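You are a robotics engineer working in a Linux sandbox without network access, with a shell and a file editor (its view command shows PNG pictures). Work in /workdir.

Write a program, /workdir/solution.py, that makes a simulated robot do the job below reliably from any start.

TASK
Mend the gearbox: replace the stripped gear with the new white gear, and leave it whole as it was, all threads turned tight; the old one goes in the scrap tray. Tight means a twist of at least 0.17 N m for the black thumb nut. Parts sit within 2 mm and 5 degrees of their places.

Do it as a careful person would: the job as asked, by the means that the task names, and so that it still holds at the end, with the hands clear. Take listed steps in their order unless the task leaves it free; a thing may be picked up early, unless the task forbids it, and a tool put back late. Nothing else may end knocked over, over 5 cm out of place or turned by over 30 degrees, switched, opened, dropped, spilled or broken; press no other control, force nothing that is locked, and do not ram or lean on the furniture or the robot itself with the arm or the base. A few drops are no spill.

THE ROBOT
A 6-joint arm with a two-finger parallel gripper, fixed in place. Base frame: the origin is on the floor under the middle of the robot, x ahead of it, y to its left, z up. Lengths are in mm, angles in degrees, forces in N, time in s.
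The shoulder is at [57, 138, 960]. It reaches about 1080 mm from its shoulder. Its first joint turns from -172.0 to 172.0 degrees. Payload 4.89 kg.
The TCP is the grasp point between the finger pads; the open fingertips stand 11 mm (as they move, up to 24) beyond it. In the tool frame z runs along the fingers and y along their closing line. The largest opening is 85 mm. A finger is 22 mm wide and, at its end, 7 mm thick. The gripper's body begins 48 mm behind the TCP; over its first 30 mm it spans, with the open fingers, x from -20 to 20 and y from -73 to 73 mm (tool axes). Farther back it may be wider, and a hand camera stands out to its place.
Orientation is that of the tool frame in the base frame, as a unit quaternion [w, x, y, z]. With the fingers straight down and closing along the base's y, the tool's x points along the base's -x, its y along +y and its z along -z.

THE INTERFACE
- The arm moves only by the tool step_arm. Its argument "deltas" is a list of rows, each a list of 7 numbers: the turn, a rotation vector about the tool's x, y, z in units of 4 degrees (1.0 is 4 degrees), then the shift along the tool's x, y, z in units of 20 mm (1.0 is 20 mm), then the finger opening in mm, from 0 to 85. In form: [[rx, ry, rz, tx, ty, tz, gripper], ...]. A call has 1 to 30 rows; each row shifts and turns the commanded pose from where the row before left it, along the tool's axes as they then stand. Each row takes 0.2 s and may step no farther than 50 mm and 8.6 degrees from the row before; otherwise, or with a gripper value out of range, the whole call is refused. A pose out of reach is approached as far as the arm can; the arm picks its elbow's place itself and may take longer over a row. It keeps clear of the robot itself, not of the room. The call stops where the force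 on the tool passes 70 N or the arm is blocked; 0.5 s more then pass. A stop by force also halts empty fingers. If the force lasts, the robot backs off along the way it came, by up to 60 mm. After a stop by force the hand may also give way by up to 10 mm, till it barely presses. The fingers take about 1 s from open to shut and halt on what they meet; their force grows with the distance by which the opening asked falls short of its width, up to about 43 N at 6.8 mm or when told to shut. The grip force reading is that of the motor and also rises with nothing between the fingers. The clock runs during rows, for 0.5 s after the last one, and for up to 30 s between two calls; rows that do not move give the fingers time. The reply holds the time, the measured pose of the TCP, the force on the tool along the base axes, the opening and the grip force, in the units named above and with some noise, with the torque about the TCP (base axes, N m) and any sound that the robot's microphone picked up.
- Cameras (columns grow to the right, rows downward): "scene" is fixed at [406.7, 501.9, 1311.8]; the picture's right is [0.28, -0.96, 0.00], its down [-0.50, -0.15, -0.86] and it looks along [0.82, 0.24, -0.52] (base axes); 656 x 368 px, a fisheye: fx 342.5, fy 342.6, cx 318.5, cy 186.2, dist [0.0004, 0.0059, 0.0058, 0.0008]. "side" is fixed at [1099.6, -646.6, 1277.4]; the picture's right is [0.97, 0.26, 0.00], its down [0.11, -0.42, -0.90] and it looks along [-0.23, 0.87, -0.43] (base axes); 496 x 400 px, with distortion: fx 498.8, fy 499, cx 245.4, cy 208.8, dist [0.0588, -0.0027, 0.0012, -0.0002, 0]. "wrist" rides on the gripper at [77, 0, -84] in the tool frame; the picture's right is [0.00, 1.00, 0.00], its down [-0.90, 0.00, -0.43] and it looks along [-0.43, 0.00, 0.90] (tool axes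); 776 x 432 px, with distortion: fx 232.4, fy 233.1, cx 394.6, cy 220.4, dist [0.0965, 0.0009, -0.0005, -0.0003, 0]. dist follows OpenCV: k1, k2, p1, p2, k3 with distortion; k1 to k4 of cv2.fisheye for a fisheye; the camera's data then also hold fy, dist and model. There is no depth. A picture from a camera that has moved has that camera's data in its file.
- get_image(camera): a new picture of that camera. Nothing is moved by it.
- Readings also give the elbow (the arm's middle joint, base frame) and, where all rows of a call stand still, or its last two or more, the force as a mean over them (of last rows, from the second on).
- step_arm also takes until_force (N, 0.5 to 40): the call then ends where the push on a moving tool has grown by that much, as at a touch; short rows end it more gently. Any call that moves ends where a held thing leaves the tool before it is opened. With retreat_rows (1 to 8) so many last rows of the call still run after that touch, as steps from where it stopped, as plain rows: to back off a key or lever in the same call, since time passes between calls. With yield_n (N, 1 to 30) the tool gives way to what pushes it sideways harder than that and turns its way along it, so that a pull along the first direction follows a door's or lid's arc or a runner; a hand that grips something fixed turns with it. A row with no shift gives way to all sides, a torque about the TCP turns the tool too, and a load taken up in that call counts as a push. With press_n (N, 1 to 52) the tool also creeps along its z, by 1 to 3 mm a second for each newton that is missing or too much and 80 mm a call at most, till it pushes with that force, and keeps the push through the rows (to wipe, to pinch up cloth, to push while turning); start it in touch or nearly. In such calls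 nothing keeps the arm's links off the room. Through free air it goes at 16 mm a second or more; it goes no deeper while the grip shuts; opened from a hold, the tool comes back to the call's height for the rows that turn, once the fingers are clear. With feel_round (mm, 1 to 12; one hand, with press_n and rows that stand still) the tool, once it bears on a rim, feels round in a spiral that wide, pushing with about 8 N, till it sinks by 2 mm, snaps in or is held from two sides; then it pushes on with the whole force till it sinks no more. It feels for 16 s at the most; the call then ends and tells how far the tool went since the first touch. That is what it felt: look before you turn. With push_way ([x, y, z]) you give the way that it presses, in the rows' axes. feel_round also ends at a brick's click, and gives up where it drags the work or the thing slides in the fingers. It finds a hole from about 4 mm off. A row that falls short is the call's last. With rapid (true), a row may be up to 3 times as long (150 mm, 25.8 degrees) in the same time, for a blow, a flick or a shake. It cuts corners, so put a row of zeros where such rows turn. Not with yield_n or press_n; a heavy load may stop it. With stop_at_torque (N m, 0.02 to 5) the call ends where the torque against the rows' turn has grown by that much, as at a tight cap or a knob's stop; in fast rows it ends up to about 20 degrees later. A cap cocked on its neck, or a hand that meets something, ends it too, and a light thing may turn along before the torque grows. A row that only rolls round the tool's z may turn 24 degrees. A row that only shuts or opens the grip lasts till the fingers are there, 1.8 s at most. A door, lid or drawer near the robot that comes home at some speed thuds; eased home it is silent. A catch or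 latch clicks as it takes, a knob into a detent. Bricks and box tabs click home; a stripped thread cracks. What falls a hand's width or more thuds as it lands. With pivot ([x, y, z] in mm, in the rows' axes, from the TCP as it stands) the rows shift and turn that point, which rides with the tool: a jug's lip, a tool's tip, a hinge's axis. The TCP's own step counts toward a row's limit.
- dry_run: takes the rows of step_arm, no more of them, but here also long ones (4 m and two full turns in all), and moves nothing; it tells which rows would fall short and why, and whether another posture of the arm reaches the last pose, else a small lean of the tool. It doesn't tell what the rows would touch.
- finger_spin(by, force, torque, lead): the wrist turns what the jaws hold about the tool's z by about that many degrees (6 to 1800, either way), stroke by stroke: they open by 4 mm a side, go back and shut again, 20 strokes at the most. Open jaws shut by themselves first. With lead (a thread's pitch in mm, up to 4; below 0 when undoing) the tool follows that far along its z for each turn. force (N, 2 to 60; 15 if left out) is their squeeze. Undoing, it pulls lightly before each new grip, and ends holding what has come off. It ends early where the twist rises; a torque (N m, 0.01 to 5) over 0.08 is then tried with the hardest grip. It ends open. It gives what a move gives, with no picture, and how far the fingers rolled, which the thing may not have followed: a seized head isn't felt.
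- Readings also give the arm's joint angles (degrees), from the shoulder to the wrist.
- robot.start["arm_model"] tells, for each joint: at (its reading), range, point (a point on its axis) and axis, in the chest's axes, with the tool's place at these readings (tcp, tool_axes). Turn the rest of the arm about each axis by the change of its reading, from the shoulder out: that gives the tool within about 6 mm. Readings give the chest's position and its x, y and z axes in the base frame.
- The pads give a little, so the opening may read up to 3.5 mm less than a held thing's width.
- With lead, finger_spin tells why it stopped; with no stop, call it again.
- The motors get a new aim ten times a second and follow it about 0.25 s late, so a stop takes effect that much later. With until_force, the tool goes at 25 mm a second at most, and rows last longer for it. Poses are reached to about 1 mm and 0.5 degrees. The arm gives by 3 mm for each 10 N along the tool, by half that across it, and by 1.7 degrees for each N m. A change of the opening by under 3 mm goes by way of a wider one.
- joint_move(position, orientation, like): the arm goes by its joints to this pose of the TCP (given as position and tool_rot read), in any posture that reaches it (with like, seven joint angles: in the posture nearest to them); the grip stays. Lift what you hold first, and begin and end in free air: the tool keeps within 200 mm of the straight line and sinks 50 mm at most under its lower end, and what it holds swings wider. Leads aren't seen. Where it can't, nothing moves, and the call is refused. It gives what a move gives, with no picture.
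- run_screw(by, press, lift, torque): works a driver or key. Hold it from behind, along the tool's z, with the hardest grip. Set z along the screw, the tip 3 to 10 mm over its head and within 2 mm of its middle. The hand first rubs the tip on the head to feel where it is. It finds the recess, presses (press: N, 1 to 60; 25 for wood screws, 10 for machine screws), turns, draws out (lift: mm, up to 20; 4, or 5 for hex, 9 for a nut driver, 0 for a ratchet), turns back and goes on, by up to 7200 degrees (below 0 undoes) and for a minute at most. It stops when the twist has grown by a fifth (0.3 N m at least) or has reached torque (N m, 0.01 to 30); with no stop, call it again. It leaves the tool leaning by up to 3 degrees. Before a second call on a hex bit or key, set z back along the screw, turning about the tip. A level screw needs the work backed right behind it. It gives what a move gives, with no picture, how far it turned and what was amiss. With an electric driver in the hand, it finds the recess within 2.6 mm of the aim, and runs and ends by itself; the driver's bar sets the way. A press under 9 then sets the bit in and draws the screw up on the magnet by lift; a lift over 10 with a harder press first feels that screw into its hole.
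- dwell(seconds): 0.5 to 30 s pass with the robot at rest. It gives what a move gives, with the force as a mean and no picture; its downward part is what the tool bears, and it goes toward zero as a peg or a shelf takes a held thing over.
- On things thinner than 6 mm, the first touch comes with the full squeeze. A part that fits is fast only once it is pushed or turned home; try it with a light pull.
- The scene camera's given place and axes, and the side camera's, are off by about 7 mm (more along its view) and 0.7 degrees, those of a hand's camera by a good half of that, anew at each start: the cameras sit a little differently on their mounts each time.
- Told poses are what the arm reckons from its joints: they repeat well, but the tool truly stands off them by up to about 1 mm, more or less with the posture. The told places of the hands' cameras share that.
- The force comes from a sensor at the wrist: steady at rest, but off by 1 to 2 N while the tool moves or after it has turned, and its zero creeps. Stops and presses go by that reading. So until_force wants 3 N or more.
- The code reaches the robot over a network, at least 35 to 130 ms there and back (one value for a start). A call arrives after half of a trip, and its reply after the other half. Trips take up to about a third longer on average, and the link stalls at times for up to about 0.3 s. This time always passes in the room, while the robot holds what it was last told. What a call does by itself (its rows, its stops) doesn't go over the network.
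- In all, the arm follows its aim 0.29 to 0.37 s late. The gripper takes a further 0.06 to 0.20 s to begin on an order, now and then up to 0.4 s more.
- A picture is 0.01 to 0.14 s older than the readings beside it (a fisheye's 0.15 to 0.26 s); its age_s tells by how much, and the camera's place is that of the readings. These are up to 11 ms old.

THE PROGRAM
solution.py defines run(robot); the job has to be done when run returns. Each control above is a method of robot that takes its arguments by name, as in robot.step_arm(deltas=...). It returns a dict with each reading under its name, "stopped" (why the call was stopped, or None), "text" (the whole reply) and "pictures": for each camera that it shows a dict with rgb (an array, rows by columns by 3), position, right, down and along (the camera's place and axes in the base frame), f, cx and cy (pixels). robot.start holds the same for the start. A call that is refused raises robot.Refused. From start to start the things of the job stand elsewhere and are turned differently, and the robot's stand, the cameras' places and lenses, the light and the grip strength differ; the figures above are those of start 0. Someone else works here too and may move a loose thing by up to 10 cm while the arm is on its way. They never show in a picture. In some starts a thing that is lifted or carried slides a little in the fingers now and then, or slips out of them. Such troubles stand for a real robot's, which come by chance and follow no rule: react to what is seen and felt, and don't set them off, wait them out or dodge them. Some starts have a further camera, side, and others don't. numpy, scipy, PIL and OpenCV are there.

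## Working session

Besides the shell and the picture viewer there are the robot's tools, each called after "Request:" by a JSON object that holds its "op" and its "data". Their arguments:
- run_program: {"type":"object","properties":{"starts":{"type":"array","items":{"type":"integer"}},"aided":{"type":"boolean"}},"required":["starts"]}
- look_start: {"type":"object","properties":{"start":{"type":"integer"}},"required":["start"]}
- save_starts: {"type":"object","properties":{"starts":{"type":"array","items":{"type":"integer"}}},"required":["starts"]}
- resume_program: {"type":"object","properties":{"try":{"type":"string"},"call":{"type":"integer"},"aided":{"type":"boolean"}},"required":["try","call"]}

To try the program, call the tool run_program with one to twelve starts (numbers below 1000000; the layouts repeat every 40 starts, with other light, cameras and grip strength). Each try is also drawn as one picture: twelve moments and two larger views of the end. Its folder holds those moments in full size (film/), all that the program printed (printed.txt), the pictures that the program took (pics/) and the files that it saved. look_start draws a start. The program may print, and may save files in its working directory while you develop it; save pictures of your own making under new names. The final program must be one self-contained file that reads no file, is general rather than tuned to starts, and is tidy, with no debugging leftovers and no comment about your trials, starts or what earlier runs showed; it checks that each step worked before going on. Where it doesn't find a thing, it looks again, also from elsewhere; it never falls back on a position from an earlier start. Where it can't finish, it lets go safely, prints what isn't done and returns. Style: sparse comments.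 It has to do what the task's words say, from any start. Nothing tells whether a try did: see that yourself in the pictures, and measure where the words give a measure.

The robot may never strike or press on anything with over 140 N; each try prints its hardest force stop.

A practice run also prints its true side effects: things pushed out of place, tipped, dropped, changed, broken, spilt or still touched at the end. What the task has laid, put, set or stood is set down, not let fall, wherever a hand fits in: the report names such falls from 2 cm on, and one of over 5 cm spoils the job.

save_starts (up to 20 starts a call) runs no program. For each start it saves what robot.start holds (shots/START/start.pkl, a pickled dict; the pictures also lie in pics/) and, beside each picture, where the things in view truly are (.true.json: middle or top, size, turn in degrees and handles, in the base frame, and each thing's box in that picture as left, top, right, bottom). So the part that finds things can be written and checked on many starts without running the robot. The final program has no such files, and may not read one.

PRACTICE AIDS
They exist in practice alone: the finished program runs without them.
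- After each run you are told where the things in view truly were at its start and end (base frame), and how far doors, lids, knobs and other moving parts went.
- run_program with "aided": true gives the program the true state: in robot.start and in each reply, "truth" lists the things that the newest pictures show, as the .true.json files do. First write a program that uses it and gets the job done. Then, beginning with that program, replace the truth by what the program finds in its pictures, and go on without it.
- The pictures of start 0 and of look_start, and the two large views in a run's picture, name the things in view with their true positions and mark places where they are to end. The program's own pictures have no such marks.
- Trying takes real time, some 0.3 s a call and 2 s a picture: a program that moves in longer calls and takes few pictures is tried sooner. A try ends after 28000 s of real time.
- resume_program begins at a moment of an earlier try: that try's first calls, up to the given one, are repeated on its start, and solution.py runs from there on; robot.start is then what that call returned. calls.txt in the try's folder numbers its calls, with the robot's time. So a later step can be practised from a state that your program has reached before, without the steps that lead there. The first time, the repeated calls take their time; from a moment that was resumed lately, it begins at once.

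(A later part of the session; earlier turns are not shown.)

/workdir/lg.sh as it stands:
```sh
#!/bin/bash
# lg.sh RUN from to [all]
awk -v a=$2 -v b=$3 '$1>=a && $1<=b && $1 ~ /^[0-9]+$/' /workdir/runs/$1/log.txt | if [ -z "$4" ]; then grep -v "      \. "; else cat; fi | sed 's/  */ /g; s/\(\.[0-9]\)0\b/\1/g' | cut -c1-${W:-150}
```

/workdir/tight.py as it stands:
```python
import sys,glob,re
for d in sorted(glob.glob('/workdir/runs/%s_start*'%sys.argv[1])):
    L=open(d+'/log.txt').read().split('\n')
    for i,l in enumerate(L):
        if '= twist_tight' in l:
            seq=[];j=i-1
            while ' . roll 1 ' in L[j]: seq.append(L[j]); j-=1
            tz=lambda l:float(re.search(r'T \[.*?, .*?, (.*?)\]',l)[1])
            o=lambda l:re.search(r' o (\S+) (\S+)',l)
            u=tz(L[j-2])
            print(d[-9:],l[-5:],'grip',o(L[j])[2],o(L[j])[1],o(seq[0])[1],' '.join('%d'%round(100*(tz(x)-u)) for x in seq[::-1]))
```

Request:
{"op": "run_program", "data": {"starts": [72,73,74,75,76,77,78,79,80,81,82,83]}}

```text
start 72: the program ran to its end; ended at 832 s after 467 calls; force stops 0; side effects: none; picture: runs/037_start72/film.png
truly, at the start (base frame, mm): gearbox frame middle [713.0, 436.0, 788.0], turned 0.0 degrees; gearbox cover middle [713.0, 436.0, 824.0], turned 0.0 degrees; white gear middle [480.0, 555.0, 768.0], turned 17.0 degrees; blue gear middle [724.0, 436.0, 805.0], turned 0.0 degrees; green gear middle [758.0, 436.0, 809.0], turned 0.0 degrees; black thumb nut middle [628.0, 436.0, 826.0], turned 0.0 degrees; black thumb nut middle [798.0, 436.0, 826.0], turned 0.0 degrees; stripped gear middle [690.0, 438.0, 801.0], turned 0.0 degrees; tray scrap top [824.0, 290.0, 754.0], turned -43.0 degrees
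truly, at the end (base frame, mm): gearbox frame middle [713.0, 436.0, 788.0], turned 0.0 degrees; gearbox cover middle [713.0, 436.0, 824.0], turned 0.0 degrees; white gear middle [690.0, 436.0, 801.0], turned 74.0 degrees; blue gear middle [724.0, 436.0, 805.0], turned -1.0 degrees; green gear middle [758.0, 436.0, 809.0], turned 0.0 degrees; black thumb nut middle [628.0, 436.0, 826.0], turned 125.0 degrees; black thumb nut middle [798.0, 436.0, 826.0], turned 136.0 degrees; stripped gear middle [823.0, 289.0, 768.0], turned 110.0 degrees; tray scrap top [824.0, 290.0, 754.0], turned -43.0 degrees; white rook middle [843.0, 565.0, 770.0], turned -16.0 degrees; white knight middle [853.0, 554.0, 770.0], turned 59.0 degrees; white bishop middle [865.0, 544.0, 771.0], turned -16.0 degrees; white queen middle [875.0, 533.0, 772.0], turned -33.0 degrees; white pawn middle [853.0, 577.0, 768.0], turned -52.0 degrees; white pawn middle [865.0, 566.0, 768.0], turned -46.0 degrees; white king middle [886.0, 522.0, 773.0], turned -45.0 degrees
truly, parts that move: carton lid turns from 0 (shut) to 150 (open) degrees: -0 at the start, -0 to -0 on the way, -0 at the end; clock lever turns from -4 (shut) to 4 (open) degrees: 3.5 at the start, 3.5 to 3.5 on the way, 3.5 at the end; clock start and pause key slides from 0 (shut) to 2 (open) mm: -0 at the start, -0 to -0 on the way, -0 at the end; clock plus one minute key slides from 0 (shut) to 2 (open) mm: -0 at the start, -0 to -0 on the way, -0 at the end
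end 467 831.8

start 73: the program ran to its end; ended at 848 s after 490 calls; force stops 0; side effects: none; picture: runs/037_start73/film.png
truly, at the start (base frame, mm): gearbox frame middle [701.0, 380.0, 788.0], turned -30.0 degrees; gearbox cover middle [701.0, 380.0, 824.0], turned -30.0 degrees; white gear middle [494.0, 571.0, 768.0], turned -11.0 degrees; blue gear middle [710.0, 374.0, 805.0], turned -30.0 degrees; green gear middle [740.0, 357.0, 809.0], turned -30.0 degrees; black thumb nut middle [627.0, 422.0, 826.0], turned -30.0 degrees; black thumb nut middle [774.0, 337.0, 826.0], turned -30.0 degrees; stripped gear middle [682.0, 393.0, 801.0], turned -30.0 degrees; tray scrap top [824.0, 220.0, 754.0], turned -48.0 degrees
truly, at the end (base frame, mm): gearbox frame middle [699.0, 380.0, 788.0], turned -30.0 degrees; gearbox cover middle [699.0, 380.0, 824.0], turned -30.0 degrees; white gear middle [679.0, 391.0, 801.0], turned 150.0 degrees; blue gear middle [709.0, 374.0, 805.0], turned -31.0 degrees; green gear middle [739.0, 357.0, 809.0], turned -15.0 degrees; black thumb nut middle [626.0, 423.0, 826.0], turned 121.0 degrees; black thumb nut middle [773.0, 337.0, 826.0], turned 125.0 degrees; stripped gear middle [821.0, 219.0, 768.0], turned 91.0 degrees; tray scrap top [824.0, 220.0, 754.0], turned -48.0 degrees; white knight middle [853.0, 554.0, 770.0], turned 59.0 degrees; white rook middle [843.0, 566.0, 770.0], turned -16.0 degrees; white queen middle [875.0, 534.0, 772.0], turned -33.0 degrees; white bishop middle [864.0, 544.0, 771.0], turned -16.0 degrees; white king middle [886.0, 522.0, 773.0], turned -45.0 degrees; white bishop middle [897.0, 511.0, 771.0], turned -19.0 degrees; white knight middle [908.0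, 500.0, 770.0], turned 49.0 degrees
truly, parts that move: carton lid turns from 0 (shut) to 150 (open) degrees: -0 at the start, -0 to -0 on the way, -0 at the end
end 490 847.6

start 74: the program ran to its end; ended at 846 s after 479 calls; force stops 0; side effects: none; picture: runs/037_start74/film.png
truly, at the start (base frame, mm): gearbox frame middle [774.0, 459.0, 788.0], turned -19.0 degrees; gearbox cover middle [774.0, 459.0, 824.0], turned -19.0 degrees; white gear middle [691.0, 321.0, 764.0], turned -39.0 degrees; blue gear middle [785.0, 455.0, 805.0], turned -19.0 degrees; green gear middle [818.0, 444.0, 809.0], turned -19.0 degrees; black thumb nut middle [694.0, 486.0, 826.0], turned -19.0 degrees; black thumb nut middle [855.0, 431.0, 826.0], turned -19.0 degrees; stripped gear middle [753.0, 468.0, 801.0], turned -19.0 degrees; tray scrap top [854.0, 213.0, 754.0], turned -56.0 degrees; scrap tray middle [854.0, 213.0, 760.0], turned -56.0 degrees
truly, at the end (base frame, mm): gearbox frame middle [773.0, 459.0, 788.0], turned -19.0 degrees; gearbox cover middle [773.0, 459.0, 824.0], turned -20.0 degrees; white gear middle [752.0, 467.0, 801.0], turned 160.0 degrees; blue gear middle [784.0, 456.0, 805.0], turned 9.0 degrees; green gear middle [817.0, 444.0, 809.0], turned -1.0 degrees; black thumb nut middle [693.0, 487.0, 826.0], turned 107.0 degrees; black thumb nut middle [854.0, 431.0, 826.0], turned 31.0 degrees; stripped gear middle [852.0, 213.0, 768.0], turned 59.0 degrees; tray scrap top [854.0, 213.0, 754.0], turned -56.0 degrees; white rook middle [843.0, 565.0, 770.0], turned -16.0 degrees; white knight middle [853.0, 554.0, 770.0], turned 59.0 degrees; white bishop middle [865.0, 544.0, 771.0], turned -16.0 degrees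; white queen middle [875.0, 533.0, 772.0], turned -33.0 degrees; white king middle [886.0, 522.0, 773.0], turned -45.0 degrees; white pawn middle [853.0, 577.0, 768.0], turned -52.0 degrees; white pawn middle [865.0, 566.0, 768.0], turned -46.0 degrees
truly, parts that move: carton lid turns from 0 (shut) to 150 (open) degrees: -0 at the start, -0 to -0 on the way, -0 at the end; clock lever turns from -4 (shut) to 4 (open) degrees: 3.5 at the start, 3.5 to 3.5 on the way, 3.5 at the end
end 479 845.7

start 75: the program ran to its end; ended at 833 s after 488 calls; force stops 0; side effects: none; picture: runs/037_start75/film.png
truly, at the start (base frame, mm): gearbox frame middle [737.0, 570.0, 788.0], turned -45.0 degrees; gearbox cover middle [737.0, 570.0, 824.0], turned -45.0 degrees; white gear middle [593.0, 537.0, 764.0], turned -17.0 degrees; blue gear middle [745.0, 562.0, 805.0], turned -45.0 degrees; green gear middle [769.0, 538.0, 809.0], turned -45.0 degrees; black thumb nut middle [676.0, 630.0, 826.0], turned -45.0 degrees; black thumb nut middle [797.0, 511.0, 826.0], turned -45.0 degrees; stripped gear middle [722.0, 588.0, 801.0], turned -45.0 degrees; tray scrap top [855.0, 363.0, 754.0], turned -50.0 degrees
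truly, at the end (base frame, mm): gearbox frame middle [738.0, 571.0, 788.0], turned -45.0 degrees; gearbox cover middle [737.0, 571.0, 824.0], turned -45.0 degrees; white gear middle [721.0, 587.0, 801.0], turned -45.0 degrees; blue gear middle [745.0, 563.0, 805.0], turned -46.0 degrees; green gear middle [770.0, 538.0, 809.0], turned -14.0 degrees; black thumb nut middle [677.0, 630.0, 826.0], turned 115.0 degrees; black thumb nut middle [798.0, 511.0, 826.0], turned 50.0 degrees; stripped gear middle [853.0, 363.0, 768.0], turned 76.0 degrees; tray scrap top [855.0, 363.0, 754.0], turned -50.0 degrees; white knight middle [818.0, 660.0, 770.0], turned 59.0 degrees; white rook middle [808.0, 671.0, 770.0], turned -16.0 degrees; white bishop middle [829.0, 650.0, 771.0], turned -16.0 degrees; white queen middle [840.0, 639.0, 772.0], turned -33.0 degrees; white king middle [851.0, 628.0, 773.0], turned -45.0 degrees; white bishop middle [862.0, 617.0, 771.0], turned -19.0 degrees; white pawn middle [830.0, 672.0, 768.0], turned -46.0 degrees
truly, parts that move: carton lid turns from 0 (shut) to 150 (open) degrees: -0 at the start, -0 to -0 on the way, -0 at the end; clock start and pause key slides from 0 (shut) to 2 (open) mm: -0 at the start, -0 to -0 on the way, -0 at the end; clock lever turns from -4 (shut) to 4 (open) degrees: 3.5 at the start, 3.5 to 3.5 on the way, 3.5 at the end
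end 488 833.3

start 76: the program ran to its end; ended at 864 s after 496 calls; force stops 0; side effects: none; picture: runs/037_start76/film.png
truly, at the start (base frame, mm): gearbox frame middle [715.0, 317.0, 788.0], turned -59.0 degrees; gearbox cover middle [715.0, 317.0, 824.0], turned -59.0 degrees; white gear middle [552.0, 460.0, 768.0], turned 90.0 degrees; blue gear middle [720.0, 307.0, 805.0], turned -59.0 degrees; green gear middle [738.0, 277.0, 809.0], turned -59.0 degrees; black thumb nut middle [672.0, 390.0, 826.0], turned -59.0 degrees; black thumb nut middle [758.0, 243.0, 826.0], turned -59.0 degrees; stripped gear middle [705.0, 338.0, 801.0], turned -59.0 degrees; tray scrap top [893.0, 194.0, 754.0], turned -64.0 degrees; scrap tray middle [893.0, 194.0, 760.0], turned -64.0 degrees
truly, at the end (base frame, mm): gearbox frame middle [714.0, 317.0, 788.0], turned -60.0 degrees; gearbox cover middle [714.0, 318.0, 824.0], turned -60.0 degrees; white gear middle [703.0, 337.0, 801.0], turned 121.0 degrees; blue gear middle [720.0, 308.0, 805.0], turned -59.0 degrees; green gear middle [737.0, 278.0, 809.0], turned -75.0 degrees; black thumb nut middle [672.0, 391.0, 826.0], turned 92.0 degrees; black thumb nut middle [757.0, 244.0, 826.0], turned 94.0 degrees; stripped gear middle [892.0, 196.0, 768.0], turned 60.0 degrees; tray scrap top [893.0, 194.0, 754.0], turned -64.0 degrees; scrap tray middle [893.0, 194.0, 760.0], turned -64.0 degrees; white queen middle [911.0, 498.0, 772.0], turned -33.0 degrees; white king middle [922.0, 486.0, 773.0], turned -45.0 degrees; white knight middle [889.0, 519.0, 770.0], turned 59.0 degrees; white bishop middle [900.0, 509.0, 771.0], turned -16.0 degrees; white bishop middle [933.0, 476.0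, 771.0], turned -19.0 degrees; white rook middle [878.0, 530.0, 770.0], turned -16.0 degrees
truly, parts that move: carton lid turns from 0 (shut) to 150 (open) degrees: -0 at the start, -0 to -0 on the way, -0 at the end; far chessboard half turns from 180 (shut) to 0 (open) degrees: -0 at the start, -0 to -0 on the way, -0 at the end
end 496 864.4

start 77: the program ran to its end; ended at 917 s after 507 calls; force stops 0; side effects: none; picture: runs/037_start77/film.png
truly, at the start (base frame, mm): gearbox frame middle [641.0, 474.0, 788.0], turned -48.0 degrees; gearbox cover middle [641.0, 474.0, 824.0], turned -48.0 degrees; white gear middle [480.0, 642.0, 768.0], turned 78.0 degrees; blue gear middle [649.0, 466.0, 805.0], turned -48.0 degrees; green gear middle [672.0, 441.0, 809.0], turned -48.0 degrees; black thumb nut middle [584.0, 537.0, 826.0], turned -48.0 degrees; black thumb nut middle [699.0, 412.0, 826.0], turned -48.0 degrees; stripped gear middle [627.0, 493.0, 801.0], turned -48.0 degrees; tray scrap top [833.0, 371.0, 754.0], turned -29.0 degrees
truly, at the end (base frame, mm): gearbox frame middle [641.0, 474.0, 788.0], turned -48.0 degrees; gearbox cover middle [641.0, 474.0, 824.0], turned -48.0 degrees; white gear middle [625.0, 492.0, 801.0], turned 131.0 degrees; blue gear middle [649.0, 466.0, 805.0], turned -47.0 degrees; green gear middle [672.0, 441.0, 809.0], turned -62.0 degrees; black thumb nut middle [584.0, 537.0, 826.0], turned 95.0 degrees; black thumb nut middle [698.0, 412.0, 826.0], turned 109.0 degrees; stripped gear middle [834.0, 368.0, 768.0], turned 150.0 degrees; tray scrap top [833.0, 371.0, 754.0], turned -29.0 degrees; scrap tray middle [833.0, 371.0, 760.0], turned -29.0 degrees; white knight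 middle [818.0, 660.0, 770.0], turned 59.0 degrees; white queen middle [840.0, 640.0, 772.0], turned -33.0 degrees; white rook middle [807.0, 672.0, 770.0], turned -16.0 degrees; white bishop middle [829.0, 651.0, 771.0], turned -16.0 degrees; white king middle [851.0, 628.0, 773.0], turned -45.0 degrees; white bishop middle [862.0, 617.0, 771.0], turned -19.0 degrees
truly, parts that move: carton lid turns from 0 (shut) to 150 (open) degrees: -0 at the start, -0 to -0 on the way, -0 at the end; clock start and pause key slides from 0 (shut) to 2 (open) mm: -0 at the start, -0 to -0 on the way, -0 at the end; clock lever turns from -4 (shut) to 4 (open) degrees: 3.5 at the start, 3.5 to 3.5 on the way, 3.5 at the end; far chessboard half turns from 180 (shut) to 0 (open) degrees: -0 at the start, -0 to -0 on the way, -0 at the end; clock reset key slides from 0 (shut) to 2 (open) mm: -0 at the start, -0 to -0 on the way, -0 at the end; clock plus one minute key slides from 0 (shut) to 2 (open) mm: -0 at the start, -0 to -0 on the way, -0 at the end
302 Askew @bring_over:1209 (cover)
end 507 917.3

start 78: the program ran to its end; ended at 849 s after 492 calls; force stops 0; side effects: none; picture: runs/037_start78/film.png
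truly, at the start (base frame, mm): gearbox frame middle [620.0, 466.0, 788.0], turned -1.0 degrees; gearbox cover middle [620.0, 466.0, 824.0], turned -1.0 degrees; white gear middle [387.0, 570.0, 768.0], turned 175.0 degrees; blue gear middle [632.0, 466.0, 805.0], turned -1.0 degrees; green gear middle [666.0, 466.0, 809.0], turned -1.0 degrees; black thumb nut middle [535.0, 467.0, 826.0], turned -1.0 degrees; black thumb nut middle [705.0, 466.0, 826.0], turned -1.0 degrees; stripped gear middle [597.0, 469.0, 801.0], turned -1.0 degrees; tray scrap top [693.0, 259.0, 754.0], turned -68.0 degrees; spares tray middle [410.0, 620.0, 754.0], turned -35.0 degrees
truly, at the end (base frame, mm): gearbox frame middle [619.0, 467.0, 788.0], turned -1.0 degrees; gearbox cover middle [619.0, 468.0, 824.0], turned -1.0 degrees; white gear middle [596.0, 467.0, 801.0], turned -3.0 degrees; blue gear middle [630.0, 467.0, 805.0], turned 1.0 degrees; green gear middle [665.0, 467.0, 809.0], turned -62.0 degrees; black thumb nut middle [534.0, 469.0, 826.0], turned 141.0 degrees; black thumb nut middle [704.0, 466.0, 826.0], turned 78.0 degrees; stripped gear middle [693.0, 257.0, 768.0], turned 165.0 degrees; tray scrap top [693.0, 259.0, 754.0], turned -68.0 degrees; white rook middle [737.0, 601.0, 770.0], turned -16.0 degrees; white knight middle [747.0, 589.0, 770.0], turned 59.0 degrees; white bishop middle [759.0, 579.0, 771.0], turned -16.0 degrees; white queen middle [769.0, 569.0, 772.0], turned -33.0 degrees; white pawn middle [747.0, 613.0, 768.0], turned -52.0 degrees; white king middle [780.0, 557.0, 773.0], turned -45.0 degrees; white pawn middle [759.0, 601.0, 768.0], turned -46.0 degrees
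truly, parts that move: carton lid turns from 0 (shut) to 150 (open) degrees: -0 at the start, -0 to -0 on the way, -0 at the end; clock start and pause key slides from 0 (shut) to 2 (open) mm: -0 at the start, -0 to -0 on the way, -0 at the end; clock lever turns from -4 (shut) to 4 (open) degrees: 3.5 at the start, 3.5 to 3.5 on the way, 3.5 at the end
148 Lost @lift_off:1045 (cover)
end 492 849.5

start 79: the program ran to its end; ended at 902 s after 497 calls; force stops 0; side effects: none; picture: runs/037_start79/film.png
truly, at the start (base frame, mm): gearbox frame middle [688.0, 581.0, 788.0], turned -46.0 degrees; gearbox cover middle [688.0, 581.0, 824.0], turned -46.0 degrees; white gear middle [426.0, 661.0, 768.0], turned 113.0 degrees; blue gear middle [695.0, 573.0, 805.0], turned -46.0 degrees; green gear middle [719.0, 548.0, 809.0], turned -46.0 degrees; black thumb nut middle [629.0, 642.0, 826.0], turned -46.0 degrees; black thumb nut middle [746.0, 519.0, 826.0], turned -46.0 degrees; stripped gear middle [673.0, 599.0, 801.0], turned -46.0 degrees; tray scrap top [573.0, 478.0, 754.0], turned -168.0 degrees; spares tray middle [446.0, 659.0, 754.0], turned -55.0 degrees
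truly, at the end (base frame, mm): gearbox frame middle [688.0, 580.0, 788.0], turned -46.0 degrees; gearbox cover middle [688.0, 580.0, 824.0], turned -47.0 degrees; white gear middle [672.0, 597.0, 801.0], turned 134.0 degrees; blue gear middle [696.0, 572.0, 805.0], turned -45.0 degrees; green gear middle [720.0, 548.0, 809.0], turned -93.0 degrees; black thumb nut middle [629.0, 642.0, 826.0], turned 33.0 degrees; black thumb nut middle [746.0, 519.0, 826.0], turned -38.0 degrees; stripped gear middle [574.0, 479.0, 768.0], turned -15.0 degrees; tray scrap top [573.0, 478.0, 754.0], turned -168.0 degrees; white queen middle [769.0, 639.0, 772.0], turned -33.0 degrees; white knight middle [747.0, 660.0, 770.0], turned 59.0 degrees; white bishop middle [759.0, 650.0, 771.0], turned -16.0 degrees; white rook middle [737.0, 671.0, 770.0], turned -16.0 degrees; white king middle [780.0, 628.0, 773.0], turned -45.0 degrees; white bishop middle [791.0, 617.0, 771.0], turned -19.0 degrees; white pawn middle [770.0, 661.0, 768.0], turned -19.0 degrees
truly, parts that move: carton lid turns from 0 (shut) to 150 (open) degrees: -0 at the start, -0 to -0 on the way, -0 at the end; clock start and pause key slides from 0 (shut) to 2 (open) mm: -0 at the start, -0 to -0 on the way, -0 at the end; clock lever turns from -4 (shut) to 4 (open) degrees: 3.5 at the start, 3.5 to 3.5 on the way, 3.5 at the end; clock plus one minute key slides from 0 (shut) to 2 (open) mm: -0 at the start, -0 to -0 on the way, -0 at the end
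end 497 902.1

start 80: the program ran to its end; ended at 997 s after 552 calls; force stops 0; side effects: none; picture: runs/037_start80/film.png
truly, at the start (base frame, mm): gearbox frame middle [763.0, 435.0, 788.0], turned -74.0 degrees; gearbox cover middle [763.0, 435.0, 824.0], turned -74.0 degrees; white gear middle [633.0, 661.0, 768.0], turned -3.0 degrees; blue gear middle [766.0, 424.0, 805.0], turned -74.0 degrees; green gear middle [775.0, 391.0, 809.0], turned -74.0 degrees; black thumb nut middle [739.0, 517.0, 826.0], turned -74.0 degrees; black thumb nut middle [786.0, 353.0, 826.0], turned -74.0 degrees; stripped gear middle [758.0, 458.0, 801.0], turned -74.0 degrees; tray scrap top [899.0, 287.0, 754.0], turned -52.0 degrees
truly, at the end (base frame, mm): gearbox frame middle [763.0, 435.0, 788.0], turned -74.0 degrees; gearbox cover middle [763.0, 435.0, 824.0], turned -74.0 degrees; white gear middle [756.0, 457.0, 801.0], turned -148.0 degrees; blue gear middle [766.0, 424.0, 805.0], turned -74.0 degrees; green gear middle [776.0, 391.0, 809.0], turned -56.0 degrees; black thumb nut middle [739.0, 517.0, 826.0], turned 130.0 degrees; black thumb nut middle [787.0, 353.0, 826.0], turned 81.0 degrees; stripped gear middle [899.0, 284.0, 768.0], turned 90.0 degrees; tray scrap top [899.0, 287.0, 754.0], turned -52.0 degrees; scrap tray middle [899.0, 287.0, 760.0], turned -52.0 degrees; white queen middle [946.0, 604.0, 772.0], turned -33.0 degrees; white king middle [957.0, 593.0, 773.0], turned -45.0 degrees; white bishop middle [968.0, 582.0, 771.0], turned -19.0 degrees; white bishop middle [935.0, 615.0, 771.0], turned -16.0 degrees; white knight middle [979.0, 571.0, 770.0], turned 49.0 degrees; white rook middle [989.0, 560.0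, 770.0], turned -53.0 degrees
truly, parts that move: carton lid turns from 0 (shut) to 150 (open) degrees: -0 at the start, -0 to -0 on the way, -0 at the end; far chessboard half turns from 180 (shut) to 0 (open) degrees: -0 at the start, -0 to -0 on the way, -0 at the end
307 Askew @bring_over:1209 (cover)
332 Askew @bring_over:1209 (cover)
457 Lost @pick_up:1138 (left thumb nut)
end 552 996.9

start 81: the program ran to its end; ended at 915 s after 516 calls; force stops 0; side effects: none; picture: runs/037_start81/film.png
truly, at the start (base frame, mm): gearbox frame middle [619.0, 412.0, 788.0], turned -70.0 degrees; gearbox cover middle [619.0, 412.0, 824.0], turned -70.0 degrees; white gear middle [518.0, 615.0, 768.0], turned 33.0 degrees; blue gear middle [623.0, 401.0, 805.0], turned -70.0 degrees; green gear middle [635.0, 369.0, 809.0], turned -70.0 degrees; black thumb nut middle [590.0, 491.0, 826.0], turned -70.0 degrees; black thumb nut middle [649.0, 332.0, 826.0], turned -70.0 degrees; stripped gear middle [613.0, 434.0, 801.0], turned -70.0 degrees; tray scrap top [789.0, 280.0, 754.0], turned -44.0 degrees
truly, at the end (base frame, mm): gearbox frame middle [619.0, 412.0, 788.0], turned -70.0 degrees; gearbox cover middle [619.0, 412.0, 824.0], turned -70.0 degrees; white gear middle [611.0, 434.0, 801.0], turned -70.0 degrees; blue gear middle [623.0, 401.0, 805.0], turned -70.0 degrees; green gear middle [634.0, 369.0, 809.0], turned 94.0 degrees; black thumb nut middle [590.0, 492.0, 826.0], turned 85.0 degrees; black thumb nut middle [648.0, 332.0, 826.0], turned 178.0 degrees; stripped gear middle [787.0, 280.0, 768.0], turned 76.0 degrees; tray scrap top [789.0, 280.0, 754.0], turned -44.0 degrees; scrap tray middle [789.0,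 280.0, 760.0], turned -44.0 degrees; white king middle [816.0, 593.0, 773.0], turned -45.0 degrees; white queen middle [804.0, 604.0, 772.0], turned -33.0 degrees; white bishop middle [827.0, 582.0, 771.0], turned -19.0 degrees; white knight middle [838.0, 571.0, 770.0], turned 49.0 degrees; white rook middle [848.0, 560.0, 770.0], turned -53.0 degrees; wooden piece tray middle [882.0, 436.0, 757.0], turned -41.0 degrees
truly, parts that move: carton lid turns from 0 (shut) to 150 (open) degrees: -0 at the start, -0 to -0 on the way, -0 at the end; clock start and pause key slides from 0 (shut) to 2 (open) mm: -0 at the start, -0 to -0 on the way, -0 at the end; clock lever turns from -4 (shut) to 4 (open) degrees: 3.5 at the start, 3.5 to 3.5 on the way, 3.5 at the end; far chessboard half turns from 180 (shut) to 0 (open) degrees: -0 at the start, -0 to -0 on the way, -0 at the end
303 Askew @bring_over:1209 (cover)
end 516 914.8

start 82: the program ran to its end; ended at 813 s after 490 calls; force stops 0; side effects: none; picture: runs/037_start82/film.png
truly, at the start (base frame, mm): gearbox frame middle [771.0, 470.0, 788.0], turned -61.0 degrees; gearbox cover middle [771.0, 470.0, 824.0], turned -61.0 degrees; white gear middle [591.0, 590.0, 768.0], turned 117.0 degrees; blue gear middle [776.0, 461.0, 805.0], turned -61.0 degrees; green gear middle [793.0, 430.0, 809.0], turned -61.0 degrees; black thumb nut middle [730.0, 545.0, 826.0], turned -61.0 degrees; black thumb nut middle [811.0, 396.0, 826.0], turned -61.0 degrees; stripped gear middle [761.0, 492.0, 801.0], turned -61.0 degrees; tray scrap top [774.0, 222.0, 754.0], turned -47.0 degrees
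truly, at the end (base frame, mm): gearbox frame middle [771.0, 470.0, 788.0], turned -61.0 degrees; gearbox cover middle [771.0, 470.0, 824.0], turned -61.0 degrees; white gear middle [760.0, 491.0, 801.0], turned 44.0 degrees; blue gear middle [776.0, 461.0, 805.0], turned -60.0 degrees; green gear middle [793.0, 430.0, 809.0], turned -91.0 degrees; black thumb nut middle [730.0, 545.0, 826.0], turned 85.0 degrees; black thumb nut middle [811.0, 396.0, 826.0], turned 83.0 degrees; stripped gear middle [777.0, 222.0, 768.0], turned -89.0 degrees; tray scrap top [774.0, 222.0, 754.0], turned -47.0 degrees; white knight middle [853.0, 554.0, 770.0], turned 59.0 degrees; white queen middle [875.0, 534.0, 772.0], turned -33.0 degrees; white bishop middle [864.0, 544.0, 771.0], turned -16.0 degrees; white rook middle [843.0, 566.0, 770.0], turned -16.0 degrees; white king middle [886.0, 522.0, 773.0], turned -45.0 degrees; white bishop middle [897.0, 511.0, 771.0], turned -19.0 degrees; white pawn middle [876.0, 556.0, 768.0], turned -19.0 degrees
truly, parts that move: carton lid turns from 0 (shut) to 150 (open) degrees: -0 at the start, -0 to -0 on the way, -0 at the end
end 490 813.4

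start 83: the program ran to its end; ended at 840 s after 487 calls; force stops 0; side effects: none; picture: runs/037_start83/film.png
truly, at the start (base frame, mm): gearbox frame middle [748.0, 445.0, 788.0], turned -44.0 degrees; gearbox cover middle [748.0, 445.0, 824.0], turned -44.0 degrees; white gear middle [567.0, 540.0, 768.0], turned 28.0 degrees; blue gear middle [756.0, 437.0, 805.0], turned -44.0 degrees; green gear middle [781.0, 413.0, 809.0], turned -44.0 degrees; black thumb nut middle [687.0, 504.0, 826.0], turned -44.0 degrees; black thumb nut middle [809.0, 386.0, 826.0], turned -44.0 degrees; stripped gear middle [733.0, 463.0, 801.0], turned -44.0 degrees; tray scrap top [837.0, 199.0, 754.0], turned -43.0 degrees; spares tray middle [530.0, 510.0, 754.0], turned -45.0 degrees
truly, at the end (base frame, mm): gearbox frame middle [749.0, 446.0, 788.0], turned -44.0 degrees; gearbox cover middle [749.0, 446.0, 824.0], turned -44.0 degrees; white gear middle [732.0, 462.0, 801.0], turned 62.0 degrees; blue gear middle [757.0, 438.0, 805.0], turned 62.0 degrees; green gear middle [781.0, 414.0, 809.0], turned -72.0 degrees; black thumb nut middle [688.0, 505.0, 826.0], turned 101.0 degrees; black thumb nut middle [810.0, 387.0, 826.0], turned -58.0 degrees; stripped gear middle [835.0, 199.0, 768.0], turned 105.0 degrees; tray scrap top [837.0, 199.0, 754.0], turned -43.0 degrees; white knight middle [853.0, 554.0, 770.0], turned 59.0 degrees; white rook middle [843.0, 565.0, 770.0], turned -16.0 degrees; white bishop middle [865.0, 544.0, 771.0], turned -16.0 degrees; white queen middle [875.0, 533.0, 772.0], turned -33.0 degrees; white king middle [886.0, 522.0, 773.0], turned -45.0 degrees; white bishop middle [897.0, 511.0, 771.0], turned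 -19.0 degrees; white pawn middle [865.0, 566.0, 768.0], turned -46.0 degrees
truly, parts that move: carton lid turns from 0 (shut) to 150 (open) degrees: -0 at the start, -0 to -0 on the way, -0 at the end; clock start and pause key slides from 0 (shut) to 2 (open) mm: -0 at the start, -0 to -0 on the way, -0 at the end; clock lever turns from -4 (shut) to 4 (open) degrees: 3.5 at the start, 3.5 to 3.5 on the way, 3.5 at the end
244 Lost @pick_up:1138 (blue gear)
end 487 840.3
```

```bash
cd /workdir; python tight.py 037; W=170 ./lg.sh 037_start78 143 160 all
```

```text
7_start72  True grip 41.10 23.10 23.10 19 17 19 20 23 36 34
7_start72  True grip 40.30 23.10 23.10 24 31 36
7_start73  True grip 34.90 23.20 23.20 10 10 15 17 21 22 25 30 38
7_start73  True grip 34.70 23.20 23.20 20 29 24 37
7_start74  True grip 43.90 24.00 23.20 12 13 22 21 25 -2 19 25 25 31
7_start74  True grip 44.20 23.20 23.20 10 17 14 18 20 22 29 28
7_start75  True grip 38.60 23.10 23.10 11 20 17 17 23 29 31
7_start75  True grip 39.30 23.10 23.10 23 21 23 7 34 35 44
7_start76  True grip 43.90 23.20 23.20 5 15 7 9 17 22 25 29 28
7_start76  True grip 43.80 23.60 23.60 9 14 12 21 26 19 32 32
7_start77  True grip 38.10 23.20 23.20 14 19 19 17 24 33 39
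7_start77  True grip 38.10 23.20 23.20 14 12 15 15 20 28 31
7_start78  True grip 45.70 24.00 24.00 17 23 24 28 25
7_start78  True grip 45.90 23.10 23.10 9 9 19 21 19 25 26 33
7_start79  True grip 37.10 23.50 23.50 18 21 19 25 13 32 34
7_start79  True grip 37.20 23.30 23.30 9 13 13 17 19 21 27 32
7_start80  True grip 46.90 23.10 23.10 8 21 19 24 28 34
7_start80  True grip 46.90 24.10 23.10 19 18 15 17 22 26 28 26 40
7_start81  True grip 44.20 23.70 23.70 19 21 36
7_start81  True grip 44.00 23.30 23.30 19 20 23 27 24 31
7_start82  True grip 39.50 23.20 23.20 16 19 22 16 22 35 33
7_start82  True grip 39.70 23.50 23.20 10 11 8 15 9 16 23 22 25 31
7_start83  True grip 42.30 23.90 23.10 12 11 20 23 20 22 15 13 19 21 29 36
7_start83  True grip 41.60 23.10 23.10 21 22 33
143 292 . settle 2 (620.3 467.4 861.7) q6 30.1 F [-0.2, 0.6, -0.3] T [-0.09, -0.03, 0.0] o 40.5 0.1 
144 294 . settle 2 (620.2 467.4 861.7) q6 29.9 F [0.0, 0.4, -0.6] T [-0.04, 0.0, 0.01] o 40.5 0.0 
145 295 . settle 2 (620.2 467.3 861.6) q6 29.9 F [-0.2, 0.5, -0.7] T [-0.06, -0.04, 0.01] o 40.5 0.1 
146 297 . lower 7 (620.1 466.2 843.5) q6 29.9 F [0.2, 0.5, 0.4] T [-0.05, 0.03, 0.0] o 40.5 0.1 
147 298 . grip 1 (620.4 466.5 843.4) q6 30.0 F [0.17, 0.31, 0.0] T [-0.03, 0.04, 0.0] o 26.1 45.9 
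148 300 . lift_off 3 (619.9 466.6 854.3) q6 30.0 F [0.0, -0.3, -0.1] T [0.04, 0.0, -0.02] o 0.0 3.3 
148 300 !! Lost @lift_off:1045 (cover)
149 301 . grip 1 (619.9 466.6 854.3) q6 30.0 F [-0.41, 0.01, 0.6] T [-0.01, -0.06, -0.02] o 39.9 0.2 
150 302 . level 2 (619.8 466.3 885.9) q6 30.0 F [-0.3, -0.5, 0.0] T [0.08, -0.03, -0.02] o 39.9 0.1 
151 304 . go 8 (620.7 504.9 886.2) q6 -57.6 F [-1.26, 0.06, 2.49] T [0.12, -0.15, 0.0] o 39.9 0.0 
152 304 = fit (v152) S168 [620.2 467.13 750. -0.68] -> ([620.04 467.02 750. -0.68] 0.95)
152 304 = track_frame 90.0 -> v152
152 304 = fit (v152) S164 [620.04 467.02 817. -0.68] -> ([620.04 466.72 816.87 -0.56] 0.96)
152 304 = fit (v152) S164 [620.04 467.02 820.5 -0.68] -> ([620.01 466.73 817.04 -0.6 ] 0.97)
152 304 = is_home cover -> True
152 304 > take_out cover
153 306 . go 3 (621.2 505.1 885.9) q6 -57.6 F [-1.44, -0.29, 2.32] T [0.1, -0.13, 0.0] o 39.9 0.0 
154 306 = fit (v154) S248 [620.04 467.02 750. -0.68] -> ([620.27 467.03 749.77 -0.73] 0.99)
154 306 = track_frame -> v154
155 308 . go 8 (620.2 467.1 872.0) q6 30.0 F [-0.4, 0.0, -0.1] T [0.02, -0.05, -0.01] o 39.9 0.1 
156 308 = frame_stands v156 -> True
157 310 . lower 3 (620.2 467.1 861.5) q6 29.9 F [0.3, -0.5, 0.5] T [0.05, 0.06, 0.01] o 39.9 0.1 
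158 312 . lower 6 (620.5 467.4 843.6) q6 29.9 F [-0.4, 0.3, 0.0] T [-0.04, -0.05, 0.0] o 39.9 0.1 
159 313 . grip 1 (620.5 467.2 843.7) q6 29.9 F [-0.26, -0.09, 0.19] T [-0.05, -0.11, 0.01] o 26.1 45.7 
160 314 . lift_off 3 (620.3 467.5 854.5) q6 29.9 F [-0.3, -0.2, -0.8] T [0.02, -0.05, -0.04] o 26.1 46.0 
```

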